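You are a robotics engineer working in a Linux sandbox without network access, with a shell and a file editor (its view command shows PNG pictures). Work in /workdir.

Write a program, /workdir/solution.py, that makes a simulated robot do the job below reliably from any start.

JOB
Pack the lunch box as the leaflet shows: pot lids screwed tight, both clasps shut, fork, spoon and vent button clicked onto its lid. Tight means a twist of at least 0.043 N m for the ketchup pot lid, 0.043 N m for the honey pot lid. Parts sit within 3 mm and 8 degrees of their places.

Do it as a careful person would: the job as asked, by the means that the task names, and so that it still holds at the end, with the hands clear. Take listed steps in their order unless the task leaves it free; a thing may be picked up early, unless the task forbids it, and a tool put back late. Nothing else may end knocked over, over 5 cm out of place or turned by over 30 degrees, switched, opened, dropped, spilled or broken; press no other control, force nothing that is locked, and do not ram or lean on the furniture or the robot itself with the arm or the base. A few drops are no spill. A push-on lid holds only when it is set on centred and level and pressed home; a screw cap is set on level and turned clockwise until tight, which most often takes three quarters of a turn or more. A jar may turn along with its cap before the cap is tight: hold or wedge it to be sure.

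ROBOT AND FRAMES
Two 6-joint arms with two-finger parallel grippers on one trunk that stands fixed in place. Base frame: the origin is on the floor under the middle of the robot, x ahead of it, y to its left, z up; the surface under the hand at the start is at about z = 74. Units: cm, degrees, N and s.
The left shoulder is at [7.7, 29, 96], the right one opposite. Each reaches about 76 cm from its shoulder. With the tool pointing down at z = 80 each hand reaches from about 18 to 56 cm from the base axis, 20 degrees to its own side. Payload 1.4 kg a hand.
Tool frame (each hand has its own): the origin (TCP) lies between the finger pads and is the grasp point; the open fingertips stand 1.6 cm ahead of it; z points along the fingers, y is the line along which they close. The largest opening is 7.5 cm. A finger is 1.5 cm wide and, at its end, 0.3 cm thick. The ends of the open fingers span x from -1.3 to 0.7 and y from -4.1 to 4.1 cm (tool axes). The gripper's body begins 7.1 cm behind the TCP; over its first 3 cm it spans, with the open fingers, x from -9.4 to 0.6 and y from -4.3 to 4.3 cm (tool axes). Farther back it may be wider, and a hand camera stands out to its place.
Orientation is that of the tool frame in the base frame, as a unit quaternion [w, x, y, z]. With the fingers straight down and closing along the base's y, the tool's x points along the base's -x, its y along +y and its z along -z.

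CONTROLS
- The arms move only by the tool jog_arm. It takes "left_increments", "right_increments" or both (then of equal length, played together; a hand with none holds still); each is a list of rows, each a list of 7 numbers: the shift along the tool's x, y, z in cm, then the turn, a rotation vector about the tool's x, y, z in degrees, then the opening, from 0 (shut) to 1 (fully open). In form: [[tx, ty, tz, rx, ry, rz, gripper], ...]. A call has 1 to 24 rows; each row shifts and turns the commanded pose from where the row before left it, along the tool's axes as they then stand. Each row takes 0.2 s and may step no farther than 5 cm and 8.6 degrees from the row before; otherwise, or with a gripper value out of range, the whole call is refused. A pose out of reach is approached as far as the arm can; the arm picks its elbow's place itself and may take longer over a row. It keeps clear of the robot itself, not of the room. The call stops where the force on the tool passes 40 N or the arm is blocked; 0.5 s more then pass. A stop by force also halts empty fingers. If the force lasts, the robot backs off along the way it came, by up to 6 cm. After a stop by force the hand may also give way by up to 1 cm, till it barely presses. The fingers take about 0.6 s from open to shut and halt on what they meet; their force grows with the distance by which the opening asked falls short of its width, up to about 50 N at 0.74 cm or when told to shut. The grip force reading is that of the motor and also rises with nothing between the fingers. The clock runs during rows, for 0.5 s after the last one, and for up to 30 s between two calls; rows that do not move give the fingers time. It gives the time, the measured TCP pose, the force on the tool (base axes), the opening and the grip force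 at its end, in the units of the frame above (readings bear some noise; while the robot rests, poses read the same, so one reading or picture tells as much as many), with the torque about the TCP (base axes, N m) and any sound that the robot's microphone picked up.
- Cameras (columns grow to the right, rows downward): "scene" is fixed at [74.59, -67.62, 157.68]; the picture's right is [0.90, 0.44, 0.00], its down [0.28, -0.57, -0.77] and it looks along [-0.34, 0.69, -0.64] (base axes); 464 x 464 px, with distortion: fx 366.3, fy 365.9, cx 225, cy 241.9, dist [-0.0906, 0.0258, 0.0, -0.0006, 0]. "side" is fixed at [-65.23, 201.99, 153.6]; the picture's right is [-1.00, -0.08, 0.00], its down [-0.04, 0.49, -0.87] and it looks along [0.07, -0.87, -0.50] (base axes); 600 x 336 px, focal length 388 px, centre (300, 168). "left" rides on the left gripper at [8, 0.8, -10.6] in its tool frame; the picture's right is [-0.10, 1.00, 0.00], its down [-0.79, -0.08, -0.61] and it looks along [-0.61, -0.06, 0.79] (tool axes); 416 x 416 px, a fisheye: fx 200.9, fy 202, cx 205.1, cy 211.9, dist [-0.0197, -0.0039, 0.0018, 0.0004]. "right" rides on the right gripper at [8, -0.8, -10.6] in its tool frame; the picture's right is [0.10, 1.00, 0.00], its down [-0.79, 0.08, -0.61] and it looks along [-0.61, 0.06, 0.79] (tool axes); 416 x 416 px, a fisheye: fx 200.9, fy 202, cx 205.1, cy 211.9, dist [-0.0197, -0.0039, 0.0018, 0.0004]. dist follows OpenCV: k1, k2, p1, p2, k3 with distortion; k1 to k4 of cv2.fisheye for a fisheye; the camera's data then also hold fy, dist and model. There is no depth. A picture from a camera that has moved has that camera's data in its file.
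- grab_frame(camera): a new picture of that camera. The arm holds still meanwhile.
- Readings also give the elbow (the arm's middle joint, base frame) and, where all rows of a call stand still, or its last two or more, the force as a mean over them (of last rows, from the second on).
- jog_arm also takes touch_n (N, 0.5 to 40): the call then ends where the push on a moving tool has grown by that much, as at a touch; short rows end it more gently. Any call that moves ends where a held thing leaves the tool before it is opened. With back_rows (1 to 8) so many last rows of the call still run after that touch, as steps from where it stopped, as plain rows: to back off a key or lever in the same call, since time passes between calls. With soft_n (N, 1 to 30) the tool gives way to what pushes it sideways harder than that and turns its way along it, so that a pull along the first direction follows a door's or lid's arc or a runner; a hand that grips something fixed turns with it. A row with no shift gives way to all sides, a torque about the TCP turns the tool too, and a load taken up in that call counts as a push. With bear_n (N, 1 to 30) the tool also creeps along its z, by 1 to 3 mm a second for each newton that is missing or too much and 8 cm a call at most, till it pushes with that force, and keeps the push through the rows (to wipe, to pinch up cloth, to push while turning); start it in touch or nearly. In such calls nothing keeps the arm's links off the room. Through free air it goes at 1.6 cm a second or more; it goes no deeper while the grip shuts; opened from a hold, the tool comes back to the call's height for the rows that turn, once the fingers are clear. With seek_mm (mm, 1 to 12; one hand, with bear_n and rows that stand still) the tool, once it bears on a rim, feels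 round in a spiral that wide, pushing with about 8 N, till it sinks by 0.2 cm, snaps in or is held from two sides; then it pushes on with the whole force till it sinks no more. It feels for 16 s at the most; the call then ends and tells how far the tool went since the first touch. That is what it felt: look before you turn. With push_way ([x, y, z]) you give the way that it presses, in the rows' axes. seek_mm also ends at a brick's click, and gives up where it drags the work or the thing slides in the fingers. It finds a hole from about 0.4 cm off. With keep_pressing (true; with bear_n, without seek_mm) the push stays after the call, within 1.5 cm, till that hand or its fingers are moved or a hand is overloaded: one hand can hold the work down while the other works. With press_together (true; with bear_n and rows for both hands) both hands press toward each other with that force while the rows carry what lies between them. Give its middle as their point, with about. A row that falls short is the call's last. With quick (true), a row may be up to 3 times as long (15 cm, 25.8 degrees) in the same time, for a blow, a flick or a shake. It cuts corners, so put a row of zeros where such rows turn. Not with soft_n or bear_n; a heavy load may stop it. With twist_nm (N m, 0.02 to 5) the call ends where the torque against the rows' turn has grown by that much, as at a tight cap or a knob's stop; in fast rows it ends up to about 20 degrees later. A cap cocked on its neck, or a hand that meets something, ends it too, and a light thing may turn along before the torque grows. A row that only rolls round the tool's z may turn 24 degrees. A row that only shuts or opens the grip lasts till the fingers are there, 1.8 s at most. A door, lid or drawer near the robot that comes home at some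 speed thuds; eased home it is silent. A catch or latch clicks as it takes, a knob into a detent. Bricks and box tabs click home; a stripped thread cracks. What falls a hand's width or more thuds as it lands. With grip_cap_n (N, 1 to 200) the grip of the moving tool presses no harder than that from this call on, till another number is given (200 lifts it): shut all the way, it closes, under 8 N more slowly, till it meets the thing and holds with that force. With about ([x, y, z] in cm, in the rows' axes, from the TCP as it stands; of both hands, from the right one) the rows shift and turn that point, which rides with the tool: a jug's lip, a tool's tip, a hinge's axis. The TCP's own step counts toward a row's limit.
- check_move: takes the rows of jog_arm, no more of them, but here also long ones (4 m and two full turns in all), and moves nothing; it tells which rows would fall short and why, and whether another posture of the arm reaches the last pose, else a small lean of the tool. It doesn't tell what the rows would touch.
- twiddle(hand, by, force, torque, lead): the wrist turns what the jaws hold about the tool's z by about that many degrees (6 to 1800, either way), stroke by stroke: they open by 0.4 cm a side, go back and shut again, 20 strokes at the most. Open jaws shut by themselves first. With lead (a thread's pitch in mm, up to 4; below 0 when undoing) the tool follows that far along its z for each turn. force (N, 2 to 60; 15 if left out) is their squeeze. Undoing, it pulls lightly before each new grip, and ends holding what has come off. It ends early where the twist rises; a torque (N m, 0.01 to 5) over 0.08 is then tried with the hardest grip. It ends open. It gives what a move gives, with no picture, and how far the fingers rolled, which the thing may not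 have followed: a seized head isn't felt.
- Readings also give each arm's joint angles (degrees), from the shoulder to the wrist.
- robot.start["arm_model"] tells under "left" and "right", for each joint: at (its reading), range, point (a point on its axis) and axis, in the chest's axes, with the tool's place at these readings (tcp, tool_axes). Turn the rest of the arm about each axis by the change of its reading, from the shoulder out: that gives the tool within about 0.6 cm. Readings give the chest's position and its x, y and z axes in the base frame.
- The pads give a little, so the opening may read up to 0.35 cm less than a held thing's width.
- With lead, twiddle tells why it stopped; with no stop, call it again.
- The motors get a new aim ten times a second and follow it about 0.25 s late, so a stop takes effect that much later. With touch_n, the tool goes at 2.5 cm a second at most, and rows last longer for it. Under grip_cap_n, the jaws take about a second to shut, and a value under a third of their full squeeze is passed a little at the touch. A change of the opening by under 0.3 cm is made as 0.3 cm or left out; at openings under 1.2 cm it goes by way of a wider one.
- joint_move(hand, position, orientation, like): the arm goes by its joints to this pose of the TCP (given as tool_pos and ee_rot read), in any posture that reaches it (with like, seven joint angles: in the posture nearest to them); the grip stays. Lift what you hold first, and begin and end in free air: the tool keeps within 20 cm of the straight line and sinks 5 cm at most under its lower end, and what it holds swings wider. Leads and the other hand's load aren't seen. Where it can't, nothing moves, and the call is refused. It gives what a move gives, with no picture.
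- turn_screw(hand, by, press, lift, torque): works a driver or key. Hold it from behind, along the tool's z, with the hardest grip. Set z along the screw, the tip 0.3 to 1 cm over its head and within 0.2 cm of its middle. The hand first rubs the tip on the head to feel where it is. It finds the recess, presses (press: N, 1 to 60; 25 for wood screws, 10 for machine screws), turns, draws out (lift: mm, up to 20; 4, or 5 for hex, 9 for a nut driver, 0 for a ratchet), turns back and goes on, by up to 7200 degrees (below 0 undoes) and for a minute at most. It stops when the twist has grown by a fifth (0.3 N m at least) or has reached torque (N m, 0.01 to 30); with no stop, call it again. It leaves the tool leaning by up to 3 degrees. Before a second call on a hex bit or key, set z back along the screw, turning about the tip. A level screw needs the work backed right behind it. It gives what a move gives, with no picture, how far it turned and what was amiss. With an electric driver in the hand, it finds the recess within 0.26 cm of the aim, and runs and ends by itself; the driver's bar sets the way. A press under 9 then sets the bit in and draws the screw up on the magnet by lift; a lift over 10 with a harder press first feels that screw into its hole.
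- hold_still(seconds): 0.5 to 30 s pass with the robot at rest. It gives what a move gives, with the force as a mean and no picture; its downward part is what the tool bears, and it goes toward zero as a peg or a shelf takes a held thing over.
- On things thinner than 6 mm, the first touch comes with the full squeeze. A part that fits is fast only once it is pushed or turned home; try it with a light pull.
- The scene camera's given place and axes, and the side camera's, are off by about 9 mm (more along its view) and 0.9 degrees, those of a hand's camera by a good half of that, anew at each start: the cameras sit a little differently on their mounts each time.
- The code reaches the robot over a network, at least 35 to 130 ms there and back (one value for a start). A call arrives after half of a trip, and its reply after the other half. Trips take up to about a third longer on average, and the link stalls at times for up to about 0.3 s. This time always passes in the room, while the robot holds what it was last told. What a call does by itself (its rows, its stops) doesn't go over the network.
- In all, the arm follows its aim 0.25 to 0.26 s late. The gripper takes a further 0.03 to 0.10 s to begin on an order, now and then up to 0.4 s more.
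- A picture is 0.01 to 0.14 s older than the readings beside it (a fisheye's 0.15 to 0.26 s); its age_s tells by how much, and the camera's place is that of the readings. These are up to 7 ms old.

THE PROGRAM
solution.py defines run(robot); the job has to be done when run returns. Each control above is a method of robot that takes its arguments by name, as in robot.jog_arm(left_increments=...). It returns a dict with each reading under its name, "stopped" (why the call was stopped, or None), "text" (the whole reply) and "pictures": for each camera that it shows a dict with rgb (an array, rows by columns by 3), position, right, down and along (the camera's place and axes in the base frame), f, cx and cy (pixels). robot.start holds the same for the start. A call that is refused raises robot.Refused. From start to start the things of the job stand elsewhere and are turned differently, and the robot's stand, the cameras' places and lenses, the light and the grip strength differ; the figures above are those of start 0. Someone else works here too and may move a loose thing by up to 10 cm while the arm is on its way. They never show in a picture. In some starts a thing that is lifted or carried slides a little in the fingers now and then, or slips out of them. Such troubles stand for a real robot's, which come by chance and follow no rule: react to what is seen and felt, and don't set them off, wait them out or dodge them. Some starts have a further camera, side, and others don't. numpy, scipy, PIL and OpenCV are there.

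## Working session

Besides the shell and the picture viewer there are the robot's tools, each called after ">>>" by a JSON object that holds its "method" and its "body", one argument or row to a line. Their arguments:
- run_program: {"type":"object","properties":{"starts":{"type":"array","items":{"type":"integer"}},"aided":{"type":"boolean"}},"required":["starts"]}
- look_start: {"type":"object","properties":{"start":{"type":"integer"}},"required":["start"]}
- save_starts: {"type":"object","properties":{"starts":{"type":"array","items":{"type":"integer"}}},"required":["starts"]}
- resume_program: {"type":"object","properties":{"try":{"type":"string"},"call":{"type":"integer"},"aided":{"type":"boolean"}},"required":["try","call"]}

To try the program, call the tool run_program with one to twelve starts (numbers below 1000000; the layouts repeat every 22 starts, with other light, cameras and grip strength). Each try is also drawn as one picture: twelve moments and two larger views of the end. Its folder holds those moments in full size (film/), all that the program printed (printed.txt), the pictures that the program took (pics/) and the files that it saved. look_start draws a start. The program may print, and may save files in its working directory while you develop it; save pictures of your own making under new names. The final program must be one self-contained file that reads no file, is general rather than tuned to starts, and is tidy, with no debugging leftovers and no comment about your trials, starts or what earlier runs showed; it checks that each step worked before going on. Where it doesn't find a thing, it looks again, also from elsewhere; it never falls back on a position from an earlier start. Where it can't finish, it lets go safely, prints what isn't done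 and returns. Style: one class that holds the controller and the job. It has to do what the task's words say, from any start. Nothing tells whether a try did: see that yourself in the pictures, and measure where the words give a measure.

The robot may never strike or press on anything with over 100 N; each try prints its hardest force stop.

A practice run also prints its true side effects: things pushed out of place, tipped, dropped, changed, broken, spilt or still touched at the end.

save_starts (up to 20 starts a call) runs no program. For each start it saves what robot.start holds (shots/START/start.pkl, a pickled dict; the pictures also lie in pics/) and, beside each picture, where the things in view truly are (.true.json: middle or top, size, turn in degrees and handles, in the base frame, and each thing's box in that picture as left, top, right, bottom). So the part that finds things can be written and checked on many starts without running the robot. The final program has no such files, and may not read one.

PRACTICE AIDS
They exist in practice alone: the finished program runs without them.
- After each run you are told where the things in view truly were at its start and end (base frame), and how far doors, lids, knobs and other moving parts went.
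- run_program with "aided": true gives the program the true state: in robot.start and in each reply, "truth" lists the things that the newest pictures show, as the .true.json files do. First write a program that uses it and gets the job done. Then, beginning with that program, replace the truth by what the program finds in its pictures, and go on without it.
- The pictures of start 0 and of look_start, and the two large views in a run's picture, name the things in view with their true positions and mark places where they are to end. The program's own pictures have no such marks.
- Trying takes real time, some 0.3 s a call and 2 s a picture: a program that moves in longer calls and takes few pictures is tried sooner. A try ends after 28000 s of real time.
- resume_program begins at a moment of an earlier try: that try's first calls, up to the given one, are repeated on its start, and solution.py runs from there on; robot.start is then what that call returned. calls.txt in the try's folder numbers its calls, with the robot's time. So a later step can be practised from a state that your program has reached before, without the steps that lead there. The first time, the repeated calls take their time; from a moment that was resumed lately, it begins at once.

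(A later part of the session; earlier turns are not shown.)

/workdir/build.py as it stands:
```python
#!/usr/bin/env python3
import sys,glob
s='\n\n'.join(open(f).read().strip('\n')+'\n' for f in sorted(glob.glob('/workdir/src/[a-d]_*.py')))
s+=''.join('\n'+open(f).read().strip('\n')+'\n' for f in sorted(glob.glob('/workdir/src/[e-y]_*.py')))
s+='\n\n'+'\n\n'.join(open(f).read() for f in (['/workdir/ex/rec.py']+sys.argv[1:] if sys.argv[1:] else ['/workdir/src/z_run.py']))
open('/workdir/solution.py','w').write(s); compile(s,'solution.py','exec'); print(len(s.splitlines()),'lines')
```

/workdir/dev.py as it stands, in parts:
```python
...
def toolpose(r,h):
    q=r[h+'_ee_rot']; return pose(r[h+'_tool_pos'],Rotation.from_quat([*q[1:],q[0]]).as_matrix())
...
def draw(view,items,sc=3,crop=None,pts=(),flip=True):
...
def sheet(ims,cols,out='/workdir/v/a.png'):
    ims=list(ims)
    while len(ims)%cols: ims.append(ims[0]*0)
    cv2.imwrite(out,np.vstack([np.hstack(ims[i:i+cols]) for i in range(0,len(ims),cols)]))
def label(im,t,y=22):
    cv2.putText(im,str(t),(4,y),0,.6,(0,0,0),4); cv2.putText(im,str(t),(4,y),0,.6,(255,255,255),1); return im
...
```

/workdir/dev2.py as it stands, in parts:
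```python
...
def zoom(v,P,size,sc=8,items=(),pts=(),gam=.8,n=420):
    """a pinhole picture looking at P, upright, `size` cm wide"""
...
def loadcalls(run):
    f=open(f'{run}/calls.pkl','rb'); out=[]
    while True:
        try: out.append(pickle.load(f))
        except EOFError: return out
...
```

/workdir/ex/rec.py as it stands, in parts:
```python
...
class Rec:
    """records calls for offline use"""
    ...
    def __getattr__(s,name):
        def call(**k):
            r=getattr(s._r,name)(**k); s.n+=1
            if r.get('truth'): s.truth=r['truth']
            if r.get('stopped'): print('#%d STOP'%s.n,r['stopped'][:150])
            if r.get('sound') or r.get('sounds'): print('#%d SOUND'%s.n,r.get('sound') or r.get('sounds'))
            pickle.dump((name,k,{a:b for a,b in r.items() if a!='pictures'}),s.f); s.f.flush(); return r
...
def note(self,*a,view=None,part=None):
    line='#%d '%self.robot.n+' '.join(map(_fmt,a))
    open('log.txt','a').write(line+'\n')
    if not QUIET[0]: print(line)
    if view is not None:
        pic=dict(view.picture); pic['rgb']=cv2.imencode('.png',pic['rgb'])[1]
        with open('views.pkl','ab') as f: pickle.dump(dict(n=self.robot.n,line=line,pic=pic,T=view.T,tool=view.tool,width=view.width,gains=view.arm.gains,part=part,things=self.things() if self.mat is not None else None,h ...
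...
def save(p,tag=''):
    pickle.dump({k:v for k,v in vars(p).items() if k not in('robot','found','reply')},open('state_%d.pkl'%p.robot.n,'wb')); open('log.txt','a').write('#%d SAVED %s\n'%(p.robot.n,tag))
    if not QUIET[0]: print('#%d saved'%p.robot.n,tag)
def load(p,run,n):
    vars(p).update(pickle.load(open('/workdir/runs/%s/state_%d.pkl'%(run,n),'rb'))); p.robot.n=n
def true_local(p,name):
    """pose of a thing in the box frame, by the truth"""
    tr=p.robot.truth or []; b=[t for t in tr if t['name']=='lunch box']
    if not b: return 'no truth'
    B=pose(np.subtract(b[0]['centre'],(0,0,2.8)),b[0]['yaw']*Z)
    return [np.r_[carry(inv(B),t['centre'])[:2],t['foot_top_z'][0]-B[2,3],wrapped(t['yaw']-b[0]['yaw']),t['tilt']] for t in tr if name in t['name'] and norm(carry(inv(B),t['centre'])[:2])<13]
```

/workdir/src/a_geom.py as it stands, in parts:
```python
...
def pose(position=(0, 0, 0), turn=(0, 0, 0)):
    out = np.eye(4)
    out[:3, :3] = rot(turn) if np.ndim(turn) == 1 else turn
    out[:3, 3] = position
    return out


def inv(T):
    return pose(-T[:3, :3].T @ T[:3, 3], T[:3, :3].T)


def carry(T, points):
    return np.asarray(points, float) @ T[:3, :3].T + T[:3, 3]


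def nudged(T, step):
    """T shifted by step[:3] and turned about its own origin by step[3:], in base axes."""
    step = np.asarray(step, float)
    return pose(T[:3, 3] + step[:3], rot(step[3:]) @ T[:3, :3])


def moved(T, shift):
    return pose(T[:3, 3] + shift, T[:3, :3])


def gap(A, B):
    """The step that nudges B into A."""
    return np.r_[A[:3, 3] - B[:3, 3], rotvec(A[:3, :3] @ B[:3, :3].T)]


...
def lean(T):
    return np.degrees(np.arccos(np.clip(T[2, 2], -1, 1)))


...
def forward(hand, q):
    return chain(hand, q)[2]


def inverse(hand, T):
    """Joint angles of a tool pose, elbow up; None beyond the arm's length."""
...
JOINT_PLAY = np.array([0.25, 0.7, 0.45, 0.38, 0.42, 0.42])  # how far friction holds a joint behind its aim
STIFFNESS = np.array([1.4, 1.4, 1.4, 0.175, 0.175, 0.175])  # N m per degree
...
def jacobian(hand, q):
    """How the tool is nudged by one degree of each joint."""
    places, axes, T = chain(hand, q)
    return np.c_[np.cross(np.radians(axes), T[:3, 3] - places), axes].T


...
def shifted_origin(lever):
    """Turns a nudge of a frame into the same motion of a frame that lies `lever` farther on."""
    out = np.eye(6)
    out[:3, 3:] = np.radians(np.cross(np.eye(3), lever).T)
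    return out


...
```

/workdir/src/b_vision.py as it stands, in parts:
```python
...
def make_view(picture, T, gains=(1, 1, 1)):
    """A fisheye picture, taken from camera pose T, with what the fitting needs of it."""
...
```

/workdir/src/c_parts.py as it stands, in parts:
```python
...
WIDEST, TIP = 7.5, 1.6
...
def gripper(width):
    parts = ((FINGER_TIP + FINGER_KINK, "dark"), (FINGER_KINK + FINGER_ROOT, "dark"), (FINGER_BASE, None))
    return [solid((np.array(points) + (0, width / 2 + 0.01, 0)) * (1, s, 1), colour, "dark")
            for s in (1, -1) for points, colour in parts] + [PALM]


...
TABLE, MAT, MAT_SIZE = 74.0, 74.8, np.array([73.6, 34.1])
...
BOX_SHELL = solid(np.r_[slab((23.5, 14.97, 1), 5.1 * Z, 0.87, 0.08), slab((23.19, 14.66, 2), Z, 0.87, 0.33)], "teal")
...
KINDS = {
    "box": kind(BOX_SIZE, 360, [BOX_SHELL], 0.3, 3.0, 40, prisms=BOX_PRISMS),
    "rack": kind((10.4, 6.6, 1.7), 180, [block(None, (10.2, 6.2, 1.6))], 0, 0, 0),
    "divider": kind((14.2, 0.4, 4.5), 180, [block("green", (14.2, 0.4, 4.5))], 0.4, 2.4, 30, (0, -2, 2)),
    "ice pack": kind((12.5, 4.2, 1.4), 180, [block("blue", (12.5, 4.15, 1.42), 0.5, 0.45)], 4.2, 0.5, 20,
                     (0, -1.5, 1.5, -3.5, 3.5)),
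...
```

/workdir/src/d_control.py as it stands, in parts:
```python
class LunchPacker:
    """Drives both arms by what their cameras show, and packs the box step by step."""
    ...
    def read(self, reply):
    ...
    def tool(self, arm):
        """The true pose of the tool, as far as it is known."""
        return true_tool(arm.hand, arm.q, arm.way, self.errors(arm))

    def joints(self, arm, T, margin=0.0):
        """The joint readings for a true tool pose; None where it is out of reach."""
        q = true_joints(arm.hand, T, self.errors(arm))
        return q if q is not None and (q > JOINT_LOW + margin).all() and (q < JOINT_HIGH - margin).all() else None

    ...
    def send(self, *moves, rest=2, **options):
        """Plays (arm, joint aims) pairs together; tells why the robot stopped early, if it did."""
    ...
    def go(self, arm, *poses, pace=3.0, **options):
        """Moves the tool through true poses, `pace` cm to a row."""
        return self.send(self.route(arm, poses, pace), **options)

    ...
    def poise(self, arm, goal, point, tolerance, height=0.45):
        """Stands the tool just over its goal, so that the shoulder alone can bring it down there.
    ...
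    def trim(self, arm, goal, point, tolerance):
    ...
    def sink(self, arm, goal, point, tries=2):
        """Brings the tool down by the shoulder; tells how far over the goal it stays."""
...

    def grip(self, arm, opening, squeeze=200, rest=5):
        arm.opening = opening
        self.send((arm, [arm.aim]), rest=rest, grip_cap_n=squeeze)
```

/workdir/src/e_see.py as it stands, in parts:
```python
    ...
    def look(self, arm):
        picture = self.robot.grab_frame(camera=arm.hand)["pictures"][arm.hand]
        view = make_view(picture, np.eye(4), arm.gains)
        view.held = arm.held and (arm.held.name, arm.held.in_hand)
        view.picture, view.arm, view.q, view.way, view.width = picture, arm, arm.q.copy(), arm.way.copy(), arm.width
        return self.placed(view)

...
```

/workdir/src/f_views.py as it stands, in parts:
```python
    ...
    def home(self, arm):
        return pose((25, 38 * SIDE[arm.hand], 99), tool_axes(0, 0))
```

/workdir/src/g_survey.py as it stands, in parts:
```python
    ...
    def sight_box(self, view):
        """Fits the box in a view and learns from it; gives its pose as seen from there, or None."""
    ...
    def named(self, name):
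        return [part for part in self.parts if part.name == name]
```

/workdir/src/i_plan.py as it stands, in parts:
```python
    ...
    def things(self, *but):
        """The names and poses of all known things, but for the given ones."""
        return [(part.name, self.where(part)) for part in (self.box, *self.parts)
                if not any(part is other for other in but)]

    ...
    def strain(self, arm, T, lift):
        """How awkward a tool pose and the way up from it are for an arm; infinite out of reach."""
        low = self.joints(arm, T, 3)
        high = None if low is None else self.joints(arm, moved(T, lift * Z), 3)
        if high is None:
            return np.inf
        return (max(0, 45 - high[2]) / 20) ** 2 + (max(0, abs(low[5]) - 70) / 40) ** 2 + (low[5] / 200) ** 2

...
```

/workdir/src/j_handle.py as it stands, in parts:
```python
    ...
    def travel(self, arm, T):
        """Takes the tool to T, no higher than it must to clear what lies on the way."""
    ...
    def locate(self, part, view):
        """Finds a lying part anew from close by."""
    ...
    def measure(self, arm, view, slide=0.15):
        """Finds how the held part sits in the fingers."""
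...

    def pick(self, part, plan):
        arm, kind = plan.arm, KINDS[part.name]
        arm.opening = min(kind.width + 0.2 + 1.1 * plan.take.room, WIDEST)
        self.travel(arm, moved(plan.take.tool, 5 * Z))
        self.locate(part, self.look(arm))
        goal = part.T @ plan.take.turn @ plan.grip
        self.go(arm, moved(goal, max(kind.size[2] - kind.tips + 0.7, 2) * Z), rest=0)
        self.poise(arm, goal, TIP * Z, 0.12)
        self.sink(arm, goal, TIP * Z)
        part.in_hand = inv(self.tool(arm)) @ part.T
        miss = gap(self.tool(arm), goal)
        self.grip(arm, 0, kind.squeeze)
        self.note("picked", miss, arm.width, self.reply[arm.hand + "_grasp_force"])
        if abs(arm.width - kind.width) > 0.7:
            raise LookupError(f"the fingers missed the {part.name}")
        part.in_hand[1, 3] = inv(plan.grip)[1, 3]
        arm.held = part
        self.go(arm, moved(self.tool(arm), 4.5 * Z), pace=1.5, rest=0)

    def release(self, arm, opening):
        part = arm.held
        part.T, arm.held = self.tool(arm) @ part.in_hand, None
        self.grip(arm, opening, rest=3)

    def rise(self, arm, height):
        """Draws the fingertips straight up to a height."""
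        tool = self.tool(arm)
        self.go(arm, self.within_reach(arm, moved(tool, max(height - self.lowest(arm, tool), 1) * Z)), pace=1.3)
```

>>> {"method": "run_program", "body": {
  "starts": [3],
  "aided": true
}}

```text
start 3: the program ran to its end; ended at 154 s after 100 calls; force stops 0; side effects: none; picture: runs/015_start3/film.png
truly, at the start (base frame, cm): lunch box middle [48.5, -9.0, 77.6], turned -90.0 degrees; divider middle [49.0, -29.3, 77.5], turned -90.0 degrees; divider middle [49.0, -33.7, 77.5], turned -90.0 degrees; ice pack middle [55.9, -47.4, 75.2], turned 128.0 degrees; egg bread finger middle [35.4, -47.2, 75.3], turned -95.0 degrees; egg bread finger middle [34.4, -40.9, 75.6], turned -95.0 degrees; pink snack cup middle [24.9, -16.5, 76.1], turned -144.0 degrees; purple snack cup middle [29.3, -31.8, 76.1], turned -139.0 degrees; cherry tomato middle [36.7, -27.5, 76.2], turned -90.0 degrees; round cheese middle [22.5, -2.5, 75.5], turned -86.0 degrees; ketchup pot middle [26.6, -24.2, 76.5], turned 91.0 degrees; honey pot middle [25.7, 8.2, 76.5], turned 161.0 degrees; lunch box lid middle [45.6, 29.4, 76.1], turned -76.0 degrees; ketchup pot lid middle [54.2, 11.2, 75.4], turned -70.0 degrees; honey pot lid middle [24.4, 19.1, 75.4], turned -51.0 degrees; lunch fork middle [36.3, -1.0, 75.3], turned -90.0 degrees
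truly, at the end (base frame, cm): lunch box middle [48.5, -9.0, 77.6], turned -90.0 degrees; divider middle [48.6, -5.1, 77.4], turned -90.0 degrees; divider middle [48.5, -12.9, 77.4], turned -90.0 degrees; ice pack middle [55.9, -47.4, 75.2], turned 128.0 degrees; egg bread finger middle [35.4, -47.2, 75.3], turned -95.0 degrees; egg bread finger middle [34.4, -40.9, 75.6], turned -95.0 degrees; pink snack cup middle [24.9, -16.5, 76.1], turned -144.0 degrees; purple snack cup middle [29.3, -31.8, 76.1], turned -139.0 degrees; cherry tomato middle [36.7, -27.5, 76.2], turned -90.0 degrees; round cheese middle [22.4, -2.5, 75.4], turned -86.0 degrees; ketchup pot middle [26.6, -24.2, 76.5], turned 91.0 degrees; honey pot middle [25.7, 8.2, 76.5], turned 161.0 degrees; lunch box lid middle [45.6, 29.4, 76.1], turned -76.0 degrees; ketchup pot lid middle [54.2, 11.2, 75.4], turned -70.0 degrees; honey pot lid middle [24.4, 19.1, 75.4], turned -51.0 degrees; lunch fork middle [36.3, -1.0, 75.3], turned -90.0 degrees
#39 saved survey
61.194485664367676
#39 plan right 0.22 [-.23 .00 4.07] 173.00
#41 locate divider [.08 .09 -.10 .35 .03 .28] 0.97 0.22
#46 picked [.04 -.11 .01 .17 -.48 .07] 0.32 31.40
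#47 saved picked
#49 measure divider [-.19 .04 -.33 -.58 -.53 -.03] 0.88 0.28
#53 measure divider [-.01 .01 .00 -.02 .09 -.17] 0.79 0.27
#53 box [-.07 -.03 -.02 .05 .17 -.25]
#58 trim [-.00 -.02 5.35 .11 -.39 .08] [.09 .06 .67 -.93 -.28 -.11] [-7.00 -3.40 -.70]
#59 wall [.03 -.15 4.67 -.14 -.44 .05] [.05 .97 -1.12 .57 -.21 -.19] [2.70 2.70 1.60]
#61 trim [-.04 .01 4.53 .13 -.39 .05] [.02 .74 -.97 -.42 .43 -.19] [1.60 1.40 1.40]
#63 rib [.01 -.06 3.84 -.43 -.75 .04] [.01 .47 -.18 -.71 .38 -.20] [-6.90 -4.20 -1.90]
#64 3.30 [.01 -.13 2.98 -.34 -.08 -.04] [-.27 -.97 .21 -.20 -.25 -.47] [8.67 5.11 -.05]
#65 2 [.07 -.04 1.90 -.14 -.07 .03] [-.19 .63 .34 -.35 .53 -.28] [-2.77 -1.04 .66]
#66 0.80 [.01 .04 .84 .02 .03 -.00] [-.24 .69 .55 -.43 .42 .55] [1.09 .79 1.42]
#67 -0.20 [.03 .02 .17 .05 .04 -.00] [-.23 1.06 .60 -.82 .42 .42] [.86 .65 3.01]
#70 locate divider [.37 .04 -.05 .43 -.04 -.27] 0.99 0.25
#70 end [.01 .43 .07 .04 .49 -.50] [-3.90 .10 .40 .00 .00]
#70 saved divider
#70 plan right 0.01 [-.10 .00 4.00] 180.00
#72 locate divider [.14 .07 -.07 .90 -.04 .15] 0.94 0.23
#76 picked [-.05 .09 .04 .18 .06 -.13] 0.32 30.70
#77 saved picked
#79 measure divider [.21 .03 -.14 -.51 1.42 .07] 0.86 0.26
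#85 measure divider [-.00 .00 -.00 .03 -.01 -.04] 0.83 0.25
#85 box [.01 .02 .02 .01 .07 -.02]
#85 trim [-.00 .01 5.30 .61 -.75 .02] [-.08 -.91 -.14 -.39 .26 .17] [-2.20 -1.60 -2.00]
#87 wall [-.02 .11 5.02 .68 -.76 -.10] [-.05 .65 -.16 .02 .24 .08] [-5.80 -2.60 .10]
#92 trim [-.06 .10 4.81 .38 -.77 -.10] [-.06 .05 .47 -1.20 -.28 .07] [-7.90 -2.90 -.60]
#93 rib [-.05 .09 3.99 .31 -.79 -.19] [-.05 1.15 -.85 .39 -.28 -.03] [1.90 .60 1.60]
#94 3.30 [.01 -.05 2.79 .06 -.20 -.19] [-.32 .71 -.59 .72 -.63 -.69] [2.88 1.32 .84]
#95 2 [.00 .01 2.11 .27 -.13 -.15] [-.26 1.11 -.04 -.08 -.65 -.64] [1.22 .52 1.38]
#96 0.80 [-.01 .05 .89 .29 -.09 -.15] [-.24 1.02 .09 -.08 -.61 -.62] [-.07 .03 1.52]
#97 -0.20 [.03 .04 .24 .25 -.11 -.17] [-.20 1.28 .40 -.69 -.62 -.60] [1.84 .92 3.71]
#100 locate divider [-.00 .02 -.07 .58 -.08 -.27] 0.98 0.29
#100 end [-.05 .00 .19 .23 .53 -.27] [-3.90 .10 .40 .00 .00] [3.90 .00 .40 .00 .00]
#100 saved divider
185.6793668270111
```

```bash
cd /workdir && stat -c '%y %n' runs/014_start*/film.png | sort | cut -c12-19,36- | tr '\n' ' '; cat > t_c.py <<'EOF'
from dev2 import *
run,a,b=sys.argv[1],int(sys.argv[2]),int(sys.argv[3]); C=loadcalls(run); h=sys.argv[4] if len(sys.argv)>4 else 'right'
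cmd=toolpose(C[0][2],h)
for n,(name,k,r) in enumerate(C):
    for row in k.get(h+'_increments',[]): cmd=cmd@pose(row[:3],row[3:6])
    if a<=n<=b and name=='jog_arm':
        q=np.delete(r[h+'_joint angles'],2); aim=inverse(h,cmd)
        print(n,len(k.get(h+'_increments',[])),r['clock'],q,'aim',aim,'lag',aim-q)
print(C[b][2]['text'][:600])
EOF
python3 t_c.py runs/015_start3 49 67; head -5 runs/015_start3/calls.txt | cut -c1-200
```

```text
00:00:00 runs/014_start10/film.png 00:00:00 runs/014_start11/film.png 00:00:00 runs/014_start2/film.png 00:00:00 runs/014_start3/film.png 00:00:00 runs/014_start4/film.png 00:00:00 runs/014_start5/film.png 00:00:00 runs/014_start6/film.png 00:00:00 runs/014_start7/film.png 00:00:00 runs/014_start8/film.png 00:00:00 runs/014_start9/film.png 50 4 95.8 [29.6 63.3 37.9 73.2 93.7 28. ] aim [29.6  64.01 38.79 72.47 94.06 28.08] lag [-0.    0.71  0.89 -0.73  0.36  0.08]
51 2 96.9 [29.6 63.7 37.9 73.1 93.8 28. ] aim [29.6  64.01 38.79 72.38 94.26 28.08] lag [-0.    0.31  0.89 -0.72  0.46  0.08]
52 2 97.8 [29.5 63.7 37.9 73.1 93.7 28. ] aim [29.6  64.01 38.79 72.38 94.42 28.08] lag [ 0.1   0.31  0.89 -0.72  0.72  0.08]
54 2 99.0 [29.6 63.7 39.2 73.  94.5 28.7] aim [29.6  64.01 38.79 73.59 94.67 28.72] lag [-0.    0.31 -0.41  0.59  0.17  0.02]
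55 2 99.9 [29.6 63.8 38.2 72.8 94.1 28.5] aim [29.6  64.01 38.79 72.12 93.77 28.08] lag [-0.    0.21  0.59 -0.68 -0.33 -0.42]
56 2 100.9 [29.6 63.7 38.6 73.  94.1 28.4] aim [29.6  64.01 38.79 73.4  93.66 28.08] lag [-0.    0.31  0.19  0.4  -0.44 -0.32]
57 2 101.9 [29.5 63.9 38.3 73.3 93.8 28.3] aim [29.6  64.01 38.79 72.55 93.53 28.08] lag [ 0.1   0.11  0.49 -0.75 -0.27 -0.22]
58 2 102.8 [29.5 64.  38.1 73.3 93.8 28.2] aim [29.6  64.01 38.79 72.36 93.53 28.08] lag [ 0.1   0.01  0.69 -0.94 -0.27 -0.12]
59 2 103.8 [29.5 63.9 39.9 71.8 93.7 28.3] aim [29.6  64.81 38.79 72.36 93.53 28.08] lag [ 0.1   0.91 -1.11  0.56 -0.17 -0.22]
60 2 104.8 [29.6 64.1 39.5 71.6 93.9 28.3] aim [29.6  64.81 38.79 71.03 94.2  28.08] lag [-0.    0.71 -0.71 -0.57  0.3  -0.22]
61 2 105.7 [29.6 64.1 39.7 71.4 93.9 28.3] aim [29.6  64.81 38.79 71.03 94.3  28.08] lag [-0.    0.71 -0.91 -0.37  0.4  -0.22]
62 2 106.7 [29.6 64.1 39.7 71.4 93.9 28.3] aim [29.6  65.32 38.8  71.03 94.3  28.08] lag [-0.    1.22 -0.9  -0.37  0.4  -0.22]
63 2 107.7 [29.6 65.3 38.9 71.7 93.9 28.3] aim [29.6  65.77 38.8  71.03 94.3  28.08] lag [-0.    0.47 -0.1  -0.67  0.4  -0.22]
64 6 109.4 [29.2 64.2 43.1 68.2 93.3 28.2] aim [28.96 63.22 43.36 68.03 93.07 27.75] lag [-0.24 -0.98  0.26 -0.17 -0.23 -0.45]
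65 4 110.8 [29.2 64.4 45.1 65.8 93.4 28.1] aim [28.98 65.02 45.49 65.47 93.97 27.81] lag [-0.22  0.62  0.39 -0.33  0.57 -0.29]
66 4 112.2 [29.2 64.9 46.5 63.7 93.4 28.2] aim [28.98 65.6  47.11 63.27 93.86 28.71] lag [-0.22  0.7   0.61 -0.43  0.46  0.51]
67 4 113.5 [29.2 65.1 47.6 62.4 93.4 28.2] aim [28.98 66.19 48.24 61.55 93.86 28.58] lag [-0.22  1.09  0.64 -0.85  0.46  0.38]
clock: 113.5
left_tool_pos: [24.72, 38.32, 98.83]
left_ee_rot: [-0.004, -0.002, 1.0, 0.009]
left_wrist_force: [0.4, -0.4, -0.6]
left_mean force: [0.3, -0.01, -1.14]
left_torque: [0.04, -0.03, 0.05]
left_width: 7.5
left_grasp_force: 0.0
left_joint angles: [-19.1, -5.6, 0.0, 108.2, 77.6, 91.1, -18.8]
left_elbow: [5.4, 29.79, 122.3]
right_tool_pos: [48.3, -5.11, 78.79]
right_ee_rot: [0.052, -0.008, 0.999, -0.006]
right_wrist_force: [1.7, -0.1, 3.4]
right_mean force: [0.86, 0.65, 3.01]
right_torque: [0.01, 0.13, -0.04]
right_width: 0.32
right_grasp_force: 31.3
right_joint angles: [29.2, 65.1, 0.0,
1 3.6 s jog_arm
2 5.4 s jog_arm
3 5.4 s grab_frame
4 8.4 s jog_arm
5 8.5 s grab_frame
```

```bash
cd /workdir && cat > t_c.py <<'EOF'
from dev2 import *
run,a,b=sys.argv[1],int(sys.argv[2]),int(sys.argv[3]); C=loadcalls(run); h=sys.argv[4] if len(sys.argv)>4 else 'right'
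cmd=toolpose(C[0][2],h)
for n,(name,k,r) in enumerate(C):
    for row in k.get(h+'_increments',[]): cmd=cmd@pose(row[:3],row[3:6])
    if a<=n<=b and name=='jog_arm':
        q=np.delete(r[h+'_joint angles'],2); aim=inverse(h,cmd); J=jacobian(h,q)
        tau=np.degrees(J[:3].T)@np.array(r[h+'_wrist_force'])/100+J[3:].T@np.array(r[h+'_torque']); lag=-tau/STIFFNESS
        print(n,q[:4],'myaim',aim[1:4],'true aim',(q+lag)[1:4],'lag',lag,'cmd err',gap(forward(h,q+lag),cmd)[[0,2,4]])
EOF
python3 t_c.py runs/015_start3 41 67
```

```text
42 [ 1.3 46.1 76.8 51.4] myaim [47.04 76.56 51.76] true aim [46.89 77.57 53.56] lag [ 0.04  0.79  0.77  2.16 -0.11 -0.21] cmd err [-1.3  -0.17  2.66]
43 [ 0.7 47.9 79.  47.1] myaim [48.84 78.94 46.96] true aim [48.49 79.43 47.72] lag [-0.07  0.59  0.43  0.62  0.34 -0.5 ] cmd err [-0.51  0.1   0.89]
44 [ 0.8 47.9 79.2 46.6] myaim [48.84 78.94 46.53] true aim [48.61 79.61 46.57] lag [-0.21  0.71  0.41 -0.03  0.68 -0.48] cmd err [-0.35 -0.08  0.47]
45 [ 0.7 48.4 79.2 46.5] myaim [49.31 78.94 46.53] true aim [48.8  79.32 45.58] lag [ 0.35  0.4   0.12 -0.92 -1.27  0.18] cmd err [ 0.32  0.2  -1.06]
46 [ 0.7 48.8 79.2 46.7] myaim [49.31 78.94 46.53] true aim [49.52 79.76 47.73] lag [ 0.14  0.72  0.56  1.03 -0.45 -0.  ] cmd err [-1.08 -0.38  2.23]
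47 [ 0.8 45.3 75.6 54.5] myaim [44.35 74.65 55.  ] true aim [44.3  74.8  53.07] lag [-0.29 -1.   -0.8  -1.43  0.81 -0.17] cmd err [ 0.75 -0.07 -1.84]
48 [29.5 62.8 35.6 75.8] myaim [62.16 36.64 74.95] true aim [63.11 36.45 83.72] lag [ 0.12  0.31  0.85  7.92 -0.13 -0.47] cmd err [-3.38 -0.17  8.55]
50 [29.6 63.3 37.9 73.2] myaim [64.01 38.79 72.47] true aim [63.82 38.2  73.48] lag [ 0.13  0.52  0.3   0.28 -0.3   0.35] cmd err [-0.28  0.45  0.52]
51 [29.6 63.7 37.9 73.1] myaim [64.01 38.79 72.38] true aim [64.31 39.1  82.98] lag [ 0.26  0.61  1.2   9.88 -0.57 -0.  ] cmd err [-4.28  0.45 10.24]
52 [29.5 63.7 37.9 73.1] myaim [64.01 38.79 72.38] true aim [63.6  37.45 68.61] lag [-0.34 -0.1  -0.45 -4.49  1.1   0.22] cmd err [ 2.21  0.87 -5.  ]
54 [29.6 63.7 39.2 73. ] myaim [64.01 38.79 73.59] true aim [62.57 37.72 63.33] lag [ 0.15 -1.13 -1.48 -9.67 -0.28  1.19] cmd err [  4.29   1.8  -10.86]
55 [29.6 63.8 38.2 72.8] myaim [64.01 38.79 72.12] true aim [62.8  36.69 61.66] lag [ -0.07  -1.    -1.51 -11.14  -0.18   0.92] cmd err [  4.87   2.25 -12.  ]
56 [29.6 63.7 38.6 73. ] myaim [64.01 38.79 73.4 ] true aim [64.09 39.16 76.98] lag [ 0.07  0.39  0.56  3.98 -0.16 -0.43] cmd err [-1.45 -0.01  3.36]
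57 [29.5 63.9 38.3 73.3] myaim [64.01 38.79 72.55] true aim [62.81 36.73 62.02] lag [  0.22  -1.09  -1.57 -11.28  -0.67   0.66] cmd err [  4.71   2.19 -11.75]
58 [29.5 64.  38.1 73.3] myaim [64.01 38.79 72.36] true aim [63.06 36.64 62.27] lag [ -0.2   -0.94  -1.46 -11.03   0.28   0.68] cmd err [  4.88   1.98 -11.73]
59 [29.5 63.9 39.9 71.8] myaim [64.81 38.79 72.36] true aim [64.76 40.8  76.66] lag [-0.34  0.86  0.9   4.86  1.03 -0.6 ] cmd err [-1.96 -0.47  4.88]
60 [29.6 64.1 39.5 71.6] myaim [64.81 38.79 71.03] true aim [63.99 39.22 69.07] lag [ 0.1  -0.11 -0.28 -2.53 -0.15  0.39] cmd err [ 0.61  0.48 -1.83]
61 [29.6 64.1 39.7 71.4] myaim [64.81 38.79 71.03] true aim [64.71 40.24 73.72] lag [-0.13  0.61  0.54  2.32  0.52 -0.37] cmd err [-1.44 -0.38  3.46]
62 [29.6 64.1 39.7 71.4] myaim [65.32 38.8  71.03] true aim [64.7  40.06 71.86] lag [-0.1   0.6   0.36  0.46  0.28 -0.17] cmd err [-0.63  0.03  1.34]
63 [29.6 65.3 38.9 71.7] myaim [65.77 38.8  71.03] true aim [63.84 37.13 60.38] lag [  0.03  -1.46  -1.77 -11.32  -0.06   1.01] cmd err [  4.83   2.66 -12.11]
64 [29.2 64.2 43.1 68.2] myaim [63.22 43.36 68.03] true aim [65.04 44.6  79.31] lag [-0.13  0.84  1.5  11.11  0.29 -1.07] cmd err [-4.98 -0.95 12.34]
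65 [29.2 64.4 45.1 65.8] myaim [65.02 45.49 65.47] true aim [63.35 43.46 54.62] lag [  0.18  -1.05  -1.64 -11.18  -0.25   0.97] cmd err [  4.92   2.57 -12.25]
66 [29.2 64.9 46.5 63.7] myaim [65.6  47.11 63.27] true aim [65.31 46.85 64.97] lag [-0.03  0.41  0.35  1.27  0.28 -0.16] cmd err [-0.55  0.42  1.11]
67 [29.2 65.1 47.6 62.4] myaim [66.19 48.24 61.55] true aim [66.34 48.37 63.43] lag [ 0.36  1.24  0.77  1.03 -0.28 -0.18] cmd err [-1.15 -0.07  2.26]
```

```bash
cd /workdir
python3 - <<'EOF'
s=open('src/i_plan.py').read()
s=s.replace("(max(0, 45 - high[2]) / 20) ** 2","(max(0, 62 - high[2]) / 20) ** 2")
open('src/i_plan.py','w').write(s)
s=open('src/d_control.py').read()
s=s.replace('''    def grip(self''','''    def bearing(self, arm, q, force, point):
        """The joint aims with which the arm, standing at q, pushes with a force at a point of the tool."""
        J = shifted_origin(forward(arm.hand, q)[:3, :3] @ point) @ jacobian(arm.hand, q)
        extra = np.degrees(J[:3].T @ force) / 100 / STIFFNESS
        return q + extra + np.clip(extra, -JOINT_PLAY, JOINT_PLAY)

    def grip(self''')
open('src/d_control.py','w').write(s)
s=open('src/j_handle.py').read()
a=s.index("    def pick("); b=s.index("    def release(")
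s=s[:a]+'''    def pick(self, part, plan):
        arm, kind = plan.arm, KINDS[part.name]
        arm.opening = min(kind.width + 0.2 + 1.1 * plan.take.room, WIDEST)
        self.travel(arm, moved(plan.take.tool, 5 * Z))
        self.locate(part, self.look(arm))
        part.T = part.T @ plan.take.turn
        goal = part.T @ plan.grip
        self.go(arm, moved(goal, max(kind.size[2] - kind.tips + 0.7, 2) * Z), moved(goal, 0.2 * Z), pace=1.8, rest=0)
        self.trim(arm, goal, TIP * Z, 0.2)
        self.sink(arm, moved(goal, 0.05 * Z), TIP * Z)
        self.grip(arm, 0, kind.squeeze)
        self.note("picked", gap(self.tool(arm), goal), arm.width, self.reply[arm.hand + "_grasp_force"])
        if abs(arm.width - kind.width) > 0.7:
            raise LookupError(f"the fingers missed the {part.name}")
        part.in_hand = nudged(inv(plan.grip), gap(inv(self.tool(arm)) @ part.T, inv(plan.grip)) * (1, 0, 1, 0, 1, 0))
        arm.held = part
        self.go(arm, moved(self.tool(arm), 4 * Z), pace=1.8, rest=0)

    def sighted(self, arm, place, slide):
        """The tool pose that brings the held part to a place in the box, by a new picture of both."""
        view = self.look(arm)
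        box = self.sight_box(view)
        if box is None:
            raise LookupError("the box is not where it was")
        self.measure(arm, view, slide)
        self.seen_box = box
        return box @ place @ inv(arm.held.in_hand)

    def pressed(self, arm, force, point, at=None):
        """Pushes down with a force and eases off again; gives the tool's pose under the load."""
        q = arm.q.copy() if at is None else self.joints(arm, at)
        self.send((arm, [self.bearing(arm, q, -force * part * Z, point) for part in (0.3, 0.6, 0.85, 1)]))
        loaded = self.tool(arm)
        self.note("pressed", force, arm.force)
        self.send((arm, [self.bearing(arm, arm.q, -force * part * Z, point) for part in (0.5, 0.0)]), rest=0)
        return loaded

'''+s[b:]
open('src/j_handle.py','w').write(s)
s=open('ex/rec.py').read()
s=s.replace("r=getattr(s._r,name)(**k); s.n+=1","t=time.time(); r=getattr(s._r,name)(**k); s.n+=1; r['wall']=(t,time.time()-t)")
open('ex/rec.py','w').write(s)
EOF
cat > ex/e7.py <<'EOF'
TRUE={'bread':'bread','purple cup':'purple','pink cup':'pink'}
def run(robot):
    robot=Rec(robot); p=LunchPacker(robot); t=time.time(); load(p,'015_start3',100); last=p.arms[1]
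    for n,at,y,entry,drop in [('ice pack',(-7.8,0,.3),90,0,.6),('bread',(-7.8,0,1.72),90,0,0),('bread',(-7.8,0,3.37),90,0,0),('purple cup',(0,-3.6,.3),0,0,0),('pink cup',(0,3.6,.3),0,0,0),('cheese',(0,-3.6,.45),0,0,.2),('tomato',(0,3.6,.45),0,0,0),('honey pot',(7.8,-3.6,.3),0,.55,0),('ketchup pot',(7.8,3.6,.3),0,.55,0)]:
      try:
        part=[k for k in p.named(n) if k.packed is None][0]; L=pose(np.add(at,drop*Z),y*Z)
        plan=p.plan(part,part.T,p.box.T@L,p.things(part))
        if plan is None: print('no plan',n,part.T[:3,3],lean(part.T)); continue
        arm=plan.arm
        if arm is not last: p.travel(last,p.home(last))
        last=arm
        p.note('PLAN',n,arm.hand,plan.cost,180-lean(plan.grip),plan.take.room,plan.put.room)
        p.pick(part,plan); L=L@plan.put.turn
        p.travel(arm,moved(p.box.T@L@inv(part.in_hand),(7-L[2,3])*Z))
        G=p.sighted(arm,L,.3); foot=part.in_hand[:3,3]
        def st(t): p.note(t,gap(inv(p.seen_box)@p.tool(arm)@part.in_hand,L),arm.q[2])
        p.poise(arm,moved(G,entry*Z),foot,.04 if entry else .08)
        if entry:
            G=p.sighted(arm,L,.05); foot=part.in_hand[:3,3]; p.trim(arm,moved(G,entry*Z),foot,.04)
        p.sink(arm,moved(G,-.05*Z),foot); st('down')
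        if entry: p.pressed(arm,6,foot); st('pressed')
        p.release(arm,max(arm.width+.2+min(plan.put.room,.8),1.25)); p.rise(arm,MAT+7); v=p.look(arm); B=p.sight_box(v); p.locate(part,v); part.packed=inv(B)@part.T
        p.note('END',gap(part.packed,L),*true_local(p,TRUE.get(n,n))); save(p,n)
      except LookupError as e:
        print(e); arm.held=None; p.grip(arm,arm.width+1.5); p.rise(arm,MAT+8)
    print(time.time()-t)
EOF
./build.py ex/e7.py
```

```text
1355 lines
```

>>> {"method": "resume_program", "body": {
  "try": "015_start3",
  "call": 100,
  "aided": true
}}

```text
start 3: the program crashed; ended at 277 s after 73 calls; force stops 1, the hardest at 40 N; side effects: none; picture: runs/016_start3/film.png
truly, at the start (base frame, cm): lunch box middle [48.5, -9.0, 77.6], turned -90.0 degrees; divider middle [49.0, -29.3, 77.5], turned -90.0 degrees; divider middle [49.0, -33.7, 77.5], turned -90.0 degrees; ice pack middle [55.9, -47.4, 75.2], turned 128.0 degrees; egg bread finger middle [35.4, -47.2, 75.3], turned -95.0 degrees; egg bread finger middle [34.4, -40.9, 75.6], turned -95.0 degrees; pink snack cup middle [24.9, -16.5, 76.1], turned -144.0 degrees; purple snack cup middle [29.3, -31.8, 76.1], turned -139.0 degrees; cherry tomato middle [36.7, -27.5, 76.2], turned -90.0 degrees; round cheese middle [22.5, -2.5, 75.5], turned -86.0 degrees; ketchup pot middle [26.6, -24.2, 76.5], turned 91.0 degrees; honey pot middle [25.7, 8.2, 76.5], turned 161.0 degrees; lunch box lid middle [45.6, 29.4, 76.1], turned -76.0 degrees; ketchup pot lid middle [54.2, 11.2, 75.4], turned -70.0 degrees; honey pot lid middle [24.4, 19.1, 75.4], turned -51.0 degrees; lunch fork middle [36.3, -1.0, 75.3], turned -90.0 degrees
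truly, at the end (base frame, cm): lunch box middle [48.3, -9.3, 77.6], turned -93.0 degrees; divider middle [48.6, -5.5, 77.4], turned -93.0 degrees; divider middle [48.1, -13.3, 77.4], turned -93.0 degrees; ice pack middle [55.9, -47.5, 75.2], turned 128.0 degrees; egg bread finger middle [35.4, -47.2, 75.3], turned -95.0 degrees; egg bread finger middle [34.4, -40.9, 75.6], turned -95.0 degrees; pink snack cup middle [51.3, -9.7, 76.5], turned 10.0 degrees; purple snack cup middle [44.6, -9.3, 76.5], turned -96.0 degrees; cherry tomato middle [51.4, -9.6, 77.0], turned -67.0 degrees; round cheese middle [22.4, -2.5, 75.4], turned -86.0 degrees; ketchup pot middle [26.6, -24.2, 76.5], turned 91.0 degrees; honey pot middle [44.4, -17.0, 76.9], turned 65.0 degrees; lunch box lid middle [45.6, 29.4, 76.1], turned -76.0 degrees; ketchup pot lid middle [54.2, 11.2, 75.4], turned -70.0 degrees; honey pot lid middle [24.4, 19.1, 75.4], turned -51.0 degrees; lunch fork middle [36.3, -1.0, 75.3], turned -90.0 degrees
-.21 2.47 .00] 0.33 0.36
#111 down [.02 -.02 -.03 .11 -.02 -.11] 61.00
#114 locate purple cup [.14 -.18 .45 .04 .10 -1.25] 0.98 0.23
#114 END [.17 .13 .36 .01 -.06 -1.42] [.00 -3.50 .40 -2.00 .00]
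#114 saved purple cup
#114 PLAN pink cup right 0.58 13.50 1.50 0.54
#117 locate pink cup [-.07 .01 .18 -.16 -.08 -.35] 0.97 0.30
#120 STOP stopped in row 4 (right hand): the force on the tool passed its limit at 40 N (the readings are from after the stop); the commanded pose is now the me
#120 picked [1.04 .78 .43 1.35 -2.20 -.53] 0.42 10.10
#124 measure pink cup [-.25 .18 -.13 .98 5.44 -.18] 0.33 0.43
#128 down [-.02 -.05 -.11 .63 -.46 .39] 86.40
#131 locate pink cup [-.37 -.40 .40 .08 .05 -1.83] 0.98 0.35
#131 END [.40 -.46 .27 .64 -.33 -1.49] [.30 3.10 .40 103.0 .00]
#131 saved pink cup
no plan cheese [22.61 -2.21 74.63] 21.75592047455377
#131 PLAN tomato right 2.09 21.00 1.50 0.17
#133 locate tomato [.30 .20 -.30 -.01 .01 2.87] 1.00 0.29
#137 picked [.05 .07 -.16 .43 -.21 .46] 2.68 5.40
#140 measure tomato [-.11 .08 .02 .45 1.14 -.28] 0.79 0.51
#143 down [-.03 -.06 -.03 .24 -.46 .01] 76.10
#146 locate tomato [-.42 -.09 .19 -.00 -.01 -1.61] 0.47 0.50
#146 END [.08 -.47 .13 .33 -.62 -1.65] [.10 3.10 .80 26.0 .00]
#146 saved tomato
#146 PLAN honey pot right 0.38 7.00 1.50 0.59
#148 locate honey pot [.07 .19 -.32 .10 -.08 -1.75] 0.90 0.38
#151 picked [-.16 -.45 -.88 -.87 .16 -.24] 4.03 11.70
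#154 measure honey pot [.16 -.00 -.33 -.44 .79 .17] 0.88 0.50
#161 measure honey pot [-.01 -.07 -.00 1.20 -.20 -.19] 0.85 0.45
#168 down [.03 .01 .55 .48 -2.15 .11] 89.31
#169 pressed 6 [-1.79 -.60 11.2]
#170 pressed [-.04 -.02 .61 .63 -2.25 .46] 89.47
#173 locate honey pot [-.74 -.34 -.07 .08 -.04 1.06] 0.82 0.31
Traceback (most recent call last):
  File "solution.py", line 1351, in run
    p.release(arm,max(arm.width+.2+min(plan.put.room,.8),1.25)); p.rise(arm,MAT+7); v=p.look(arm); B=p.sight_box(v); p.locate(part,v); part.packed=inv(B)@part.T
                                                                                                                                                   ~~~^^^
  File "solution.py", line 36, in inv
    return pose(-T[:3, :3].T @ T[:3, 3], T[:3, :3].T)
                 ~^^^^^^^^
TypeError: 'NoneType' object is not subscriptable
```

```bash
cd /workdir && head -8 runs/016_start3/printed.txt; cat > t_t.py <<'EOF'
from dev2 import *
C=loadcalls(sys.argv[1]); last=C[0][2]['clock']; tw=None; J=[];P=[];G=0
for name,k,r in C[1:]:
    rows=max(len(k.get('left_increments',[])),len(k.get('right_increments',[])))
    if tw: G+=r['wall'][0]-tw
    tw=sum(r['wall'])
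    if name=='grab_frame': P.append(r['wall'][1])
    else: J.append((rows,r['clock']-last,r['wall'][1])); last=r['clock']
J=np.array(J); print('jogs',len(J),'rows,sim,wall',J.sum(0),'pics',len(P),np.sum(P).round(1),'compute',round(G,1)); print((J[:,2]/J[:,1]).round(1))
EOF
python3 t_t.py runs/016_start3
cat > vv.py <<'EOF'
"""vv.py RUN n.. : views noted at these call numbers, with the models drawn"""
from dev2 import *
run=sys.argv[1]; want=[int(a) for a in sys.argv[2:] if a.isdigit()]; Z_=[float(a[1:]) for a in sys.argv[2:] if a[0]=='z']; f=open(f'runs/{run}/views.pkl','rb'); ims=[]
while True:
    try: d=pickle.load(f)
    except EOFError: break
    if d['n'] not in want: continue
    d['pic']['rgb']=cv2.imdecode(d['pic']['rgb'],1); v=make_view(d['pic'],d['T'],d['gains']); v.blockers=[(b,d['tool']) for b in gripper(round(d['width'],1))]
    it=[(KINDS[d['part'][0]].bodies,d['part'][1])] if d['part'] else []
    if Z_: im=zoom(v,carry(d['part'][1],.5*Z),Z_[0],items=it if 'raw' not in sys.argv else [],n=400)
    else: im=cv2.resize(draw(v,it+[([BOX_SHELL],d['things'][0][1])],2),(500,500),interpolation=cv2.INTER_AREA)
    ims.append(label(im,d['line'][:28]))
sheet(ims,min(len(ims),4 if Z_ else 3))
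EOF
python3 vv.py 016_start3 114 117 124 146 161 173
```

```text
no plan ice pack [ 56.08 -46.79  74.53] 15.883039991905182
no plan bread [ 35.79 -46.82  74.23] 17.44378052294821
no plan bread [ 35.79 -46.82  74.23] 17.44378052294821
#100 PLAN purple cup right 1.06 19.35 1.50 0.91
#102 locate purple cup [.18 -.04 .05 -.11 .09 1.01] 0.89 0.34
#105 picked [.04 .09 .10 .03 -.16 .35] 0.34 11.90
#108 measure purple cup [-.01 -.04 .17 -.21 2.47 .00] 0.33 0.36
#111 down [.02 -.02 -.03 .11 -.02 -.11] 61.00
jogs 60 rows,sim,wall [374.  122.2 118.3] pics 13 5.4 compute 2.1
[0.4 0.4 0.5 1.3 0.9 0.7 0.6 0.7 1.2 1.5 0.5 0.4 0.5 0.4 0.4 1.2 0.9 0.8 0.8 1.1 2.  1.9 2.2 1.6 0.8 0.4 0.4 0.5 0.5 1.2 1.2 0.6 1.  1.8 1.6 1.5 0.9 0.4 0.4 0.4 1.  1.1 0.6 1.1 1.6 1.6 1.8 1.5 1.6
 1.6 1.8 1.7 1.6 1.8 1.6 1.7 1.8 1.6 1.7 1.2]
```

View /workdir/v/a.png

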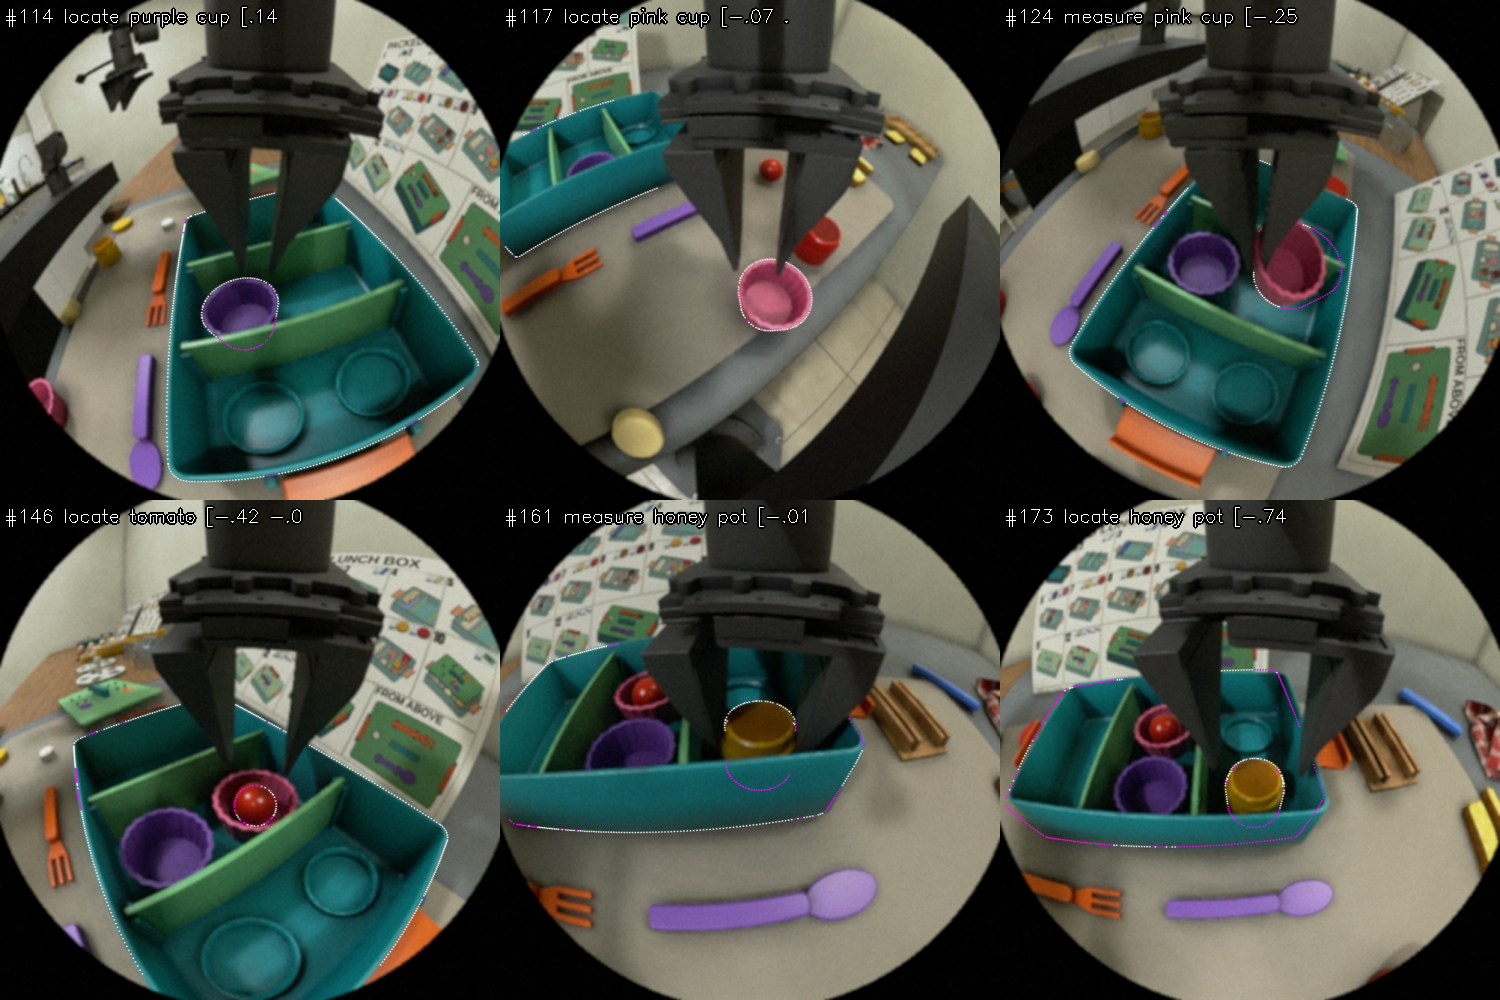

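```bash
cd /workdir && cat > t_c.py <<'EOF'
from dev2 import *
run=sys.argv[1]; C=loadcalls(run); off=int(sys.argv[2]); h=sys.argv[3]
for rng in sys.argv[4:]:
  a,b=map(int,rng.split('-'))
  for n in range(a,b+1):
    name,k,r=C[n-off]
    if name=='grab_frame': continue
    rows=np.array(k.get(h+'_increments',[[0]*7])); print(n,name[:3],len(rows),'sum',rows[:,:3].sum(0),'pos',np.array(r[h+'_tool_pos']),'q',np.delete(r[h+'_joint angles'],2),'F',np.array(r[h+'_wrist_force']),'w',r[h+'_width'],r[h+'_grasp_force'],(r['stopped'] or '')[:0])
EOF
python3 t_c.py runs/016_start3 100 right 103-105 116-121 147-152; python3 -c "
from dev2 import *
C=loadcalls('runs/016_start3'); print(C[20][2]['stopped']); print([k for k in C[20][2] if not k.startswith(('left','right'))])"
```

```text
103 jog 4 sum [ 0.76 -0.97  4.56] pos [ 30.1  -34.15  77.38] q [-15.8  20.6 132.8  26.7  71.1 -42.6] F [-0.7 -0.4  1.7] w 2.03 0.0 
104 jog 2 sum [-0.17 -0.17  0.03] pos [ 30.14 -34.19  77.32] q [-15.8  20.7 132.9  26.3  71.1 -42.7] F [-0.6 -0.7  2.3] w 2.03 0.1 
105 jog 6 sum [0. 0. 0.] pos [ 30.23 -34.24  77.29] q [-15.8  20.7 132.9  26.2  71.2 -42.8] F [-1.1  0.   2.1] w 0.34 11.9 
116 jog 5 sum [ 0.58 -0.51  2.31] pos [ 26.47 -14.61  82.4 ] q [ 29.1  22.5 117.3  54.5  92.5  74.5] F [-0.4 -0.4  2. ] w 2.15 0.0 
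118 jog 4 sum [0.03 1.09 4.46] pos [ 26.3  -14.51  77.82] q [ 29.5  29.2 120.3  45.1  92.6  75.4] F [ 0.6 -0.8  2.4] w 2.15 0.1 
119 jog 2 sum [-0.08  0.32  0.01] pos [ 26.5  -14.38  77.57] q [ 29.5  29.6 120.3  44.2  92.6  75.4] F [-0.4 -1.4  2.3] w 2.15 0.0 
120 jog 6 sum [0. 0. 0.] pos [ 27.57 -13.76  77.9 ] q [ 29.4  28.9 119.5  43.3  92.4  75.9] F [0.1 0.3 1.4] w 0.42 10.1 
121 jog 4 sum [-0.04 -0.6  -4.43] pos [ 27.1  -14.04  81.56] q [ 29.4  24.1 116.9  52.4  92.5  75.8] F [ 0.8 -0.6 -3.2] w 0.4 9.7 
147 jog 16 sum [-0.81 31.38  1.6 ] pos [24.92  7.73 82.77] q [ 63.5  44.   77.9  52.8  87.3 -12. ] F [0.7 0.1 1.5] w 5.89 0.0 
149 jog 4 sum [ 0.46 -0.5   5.07] pos [25.17  7.87 77.29] q [63.3 49.6 81.3 43.9 87.9 -9.9] F [-0.8  1.6  2.2] w 5.89 0.1 
150 jog 2 sum [-0.32 -0.28  0.05] pos [25.43  7.94 77.04] q [63.4 49.7 81.6 42.9 88.7 -9.8] F [0.2 2.4 1.1] w 5.89 0.1 
151 jog 6 sum [0. 0. 0.] pos [25.53  7.9  77.01] q [63.3 49.7 81.6 42.8 88.9 -9.8] F [-0.5 -0.6  1.3] w 4.03 11.7 
152 jog 4 sum [-0.29  0.14 -4.35] pos [25.15  7.15 80.18] q [63.3 46.5 79.8 49.7 88.8 -9.9] F [-0.7 -0.5 -2.5] w 4.03 12.7 
stopped in row 4 (right hand): the force on the tool passed its limit at 40 N (the readings are from after the stop); the commanded pose is now the measured one
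['stopped', 'text', 'clock', 'chest position', 'chest axes', 'stops so far', 'stopped in row 4 (right hand)', 'truth', 'wall']
```

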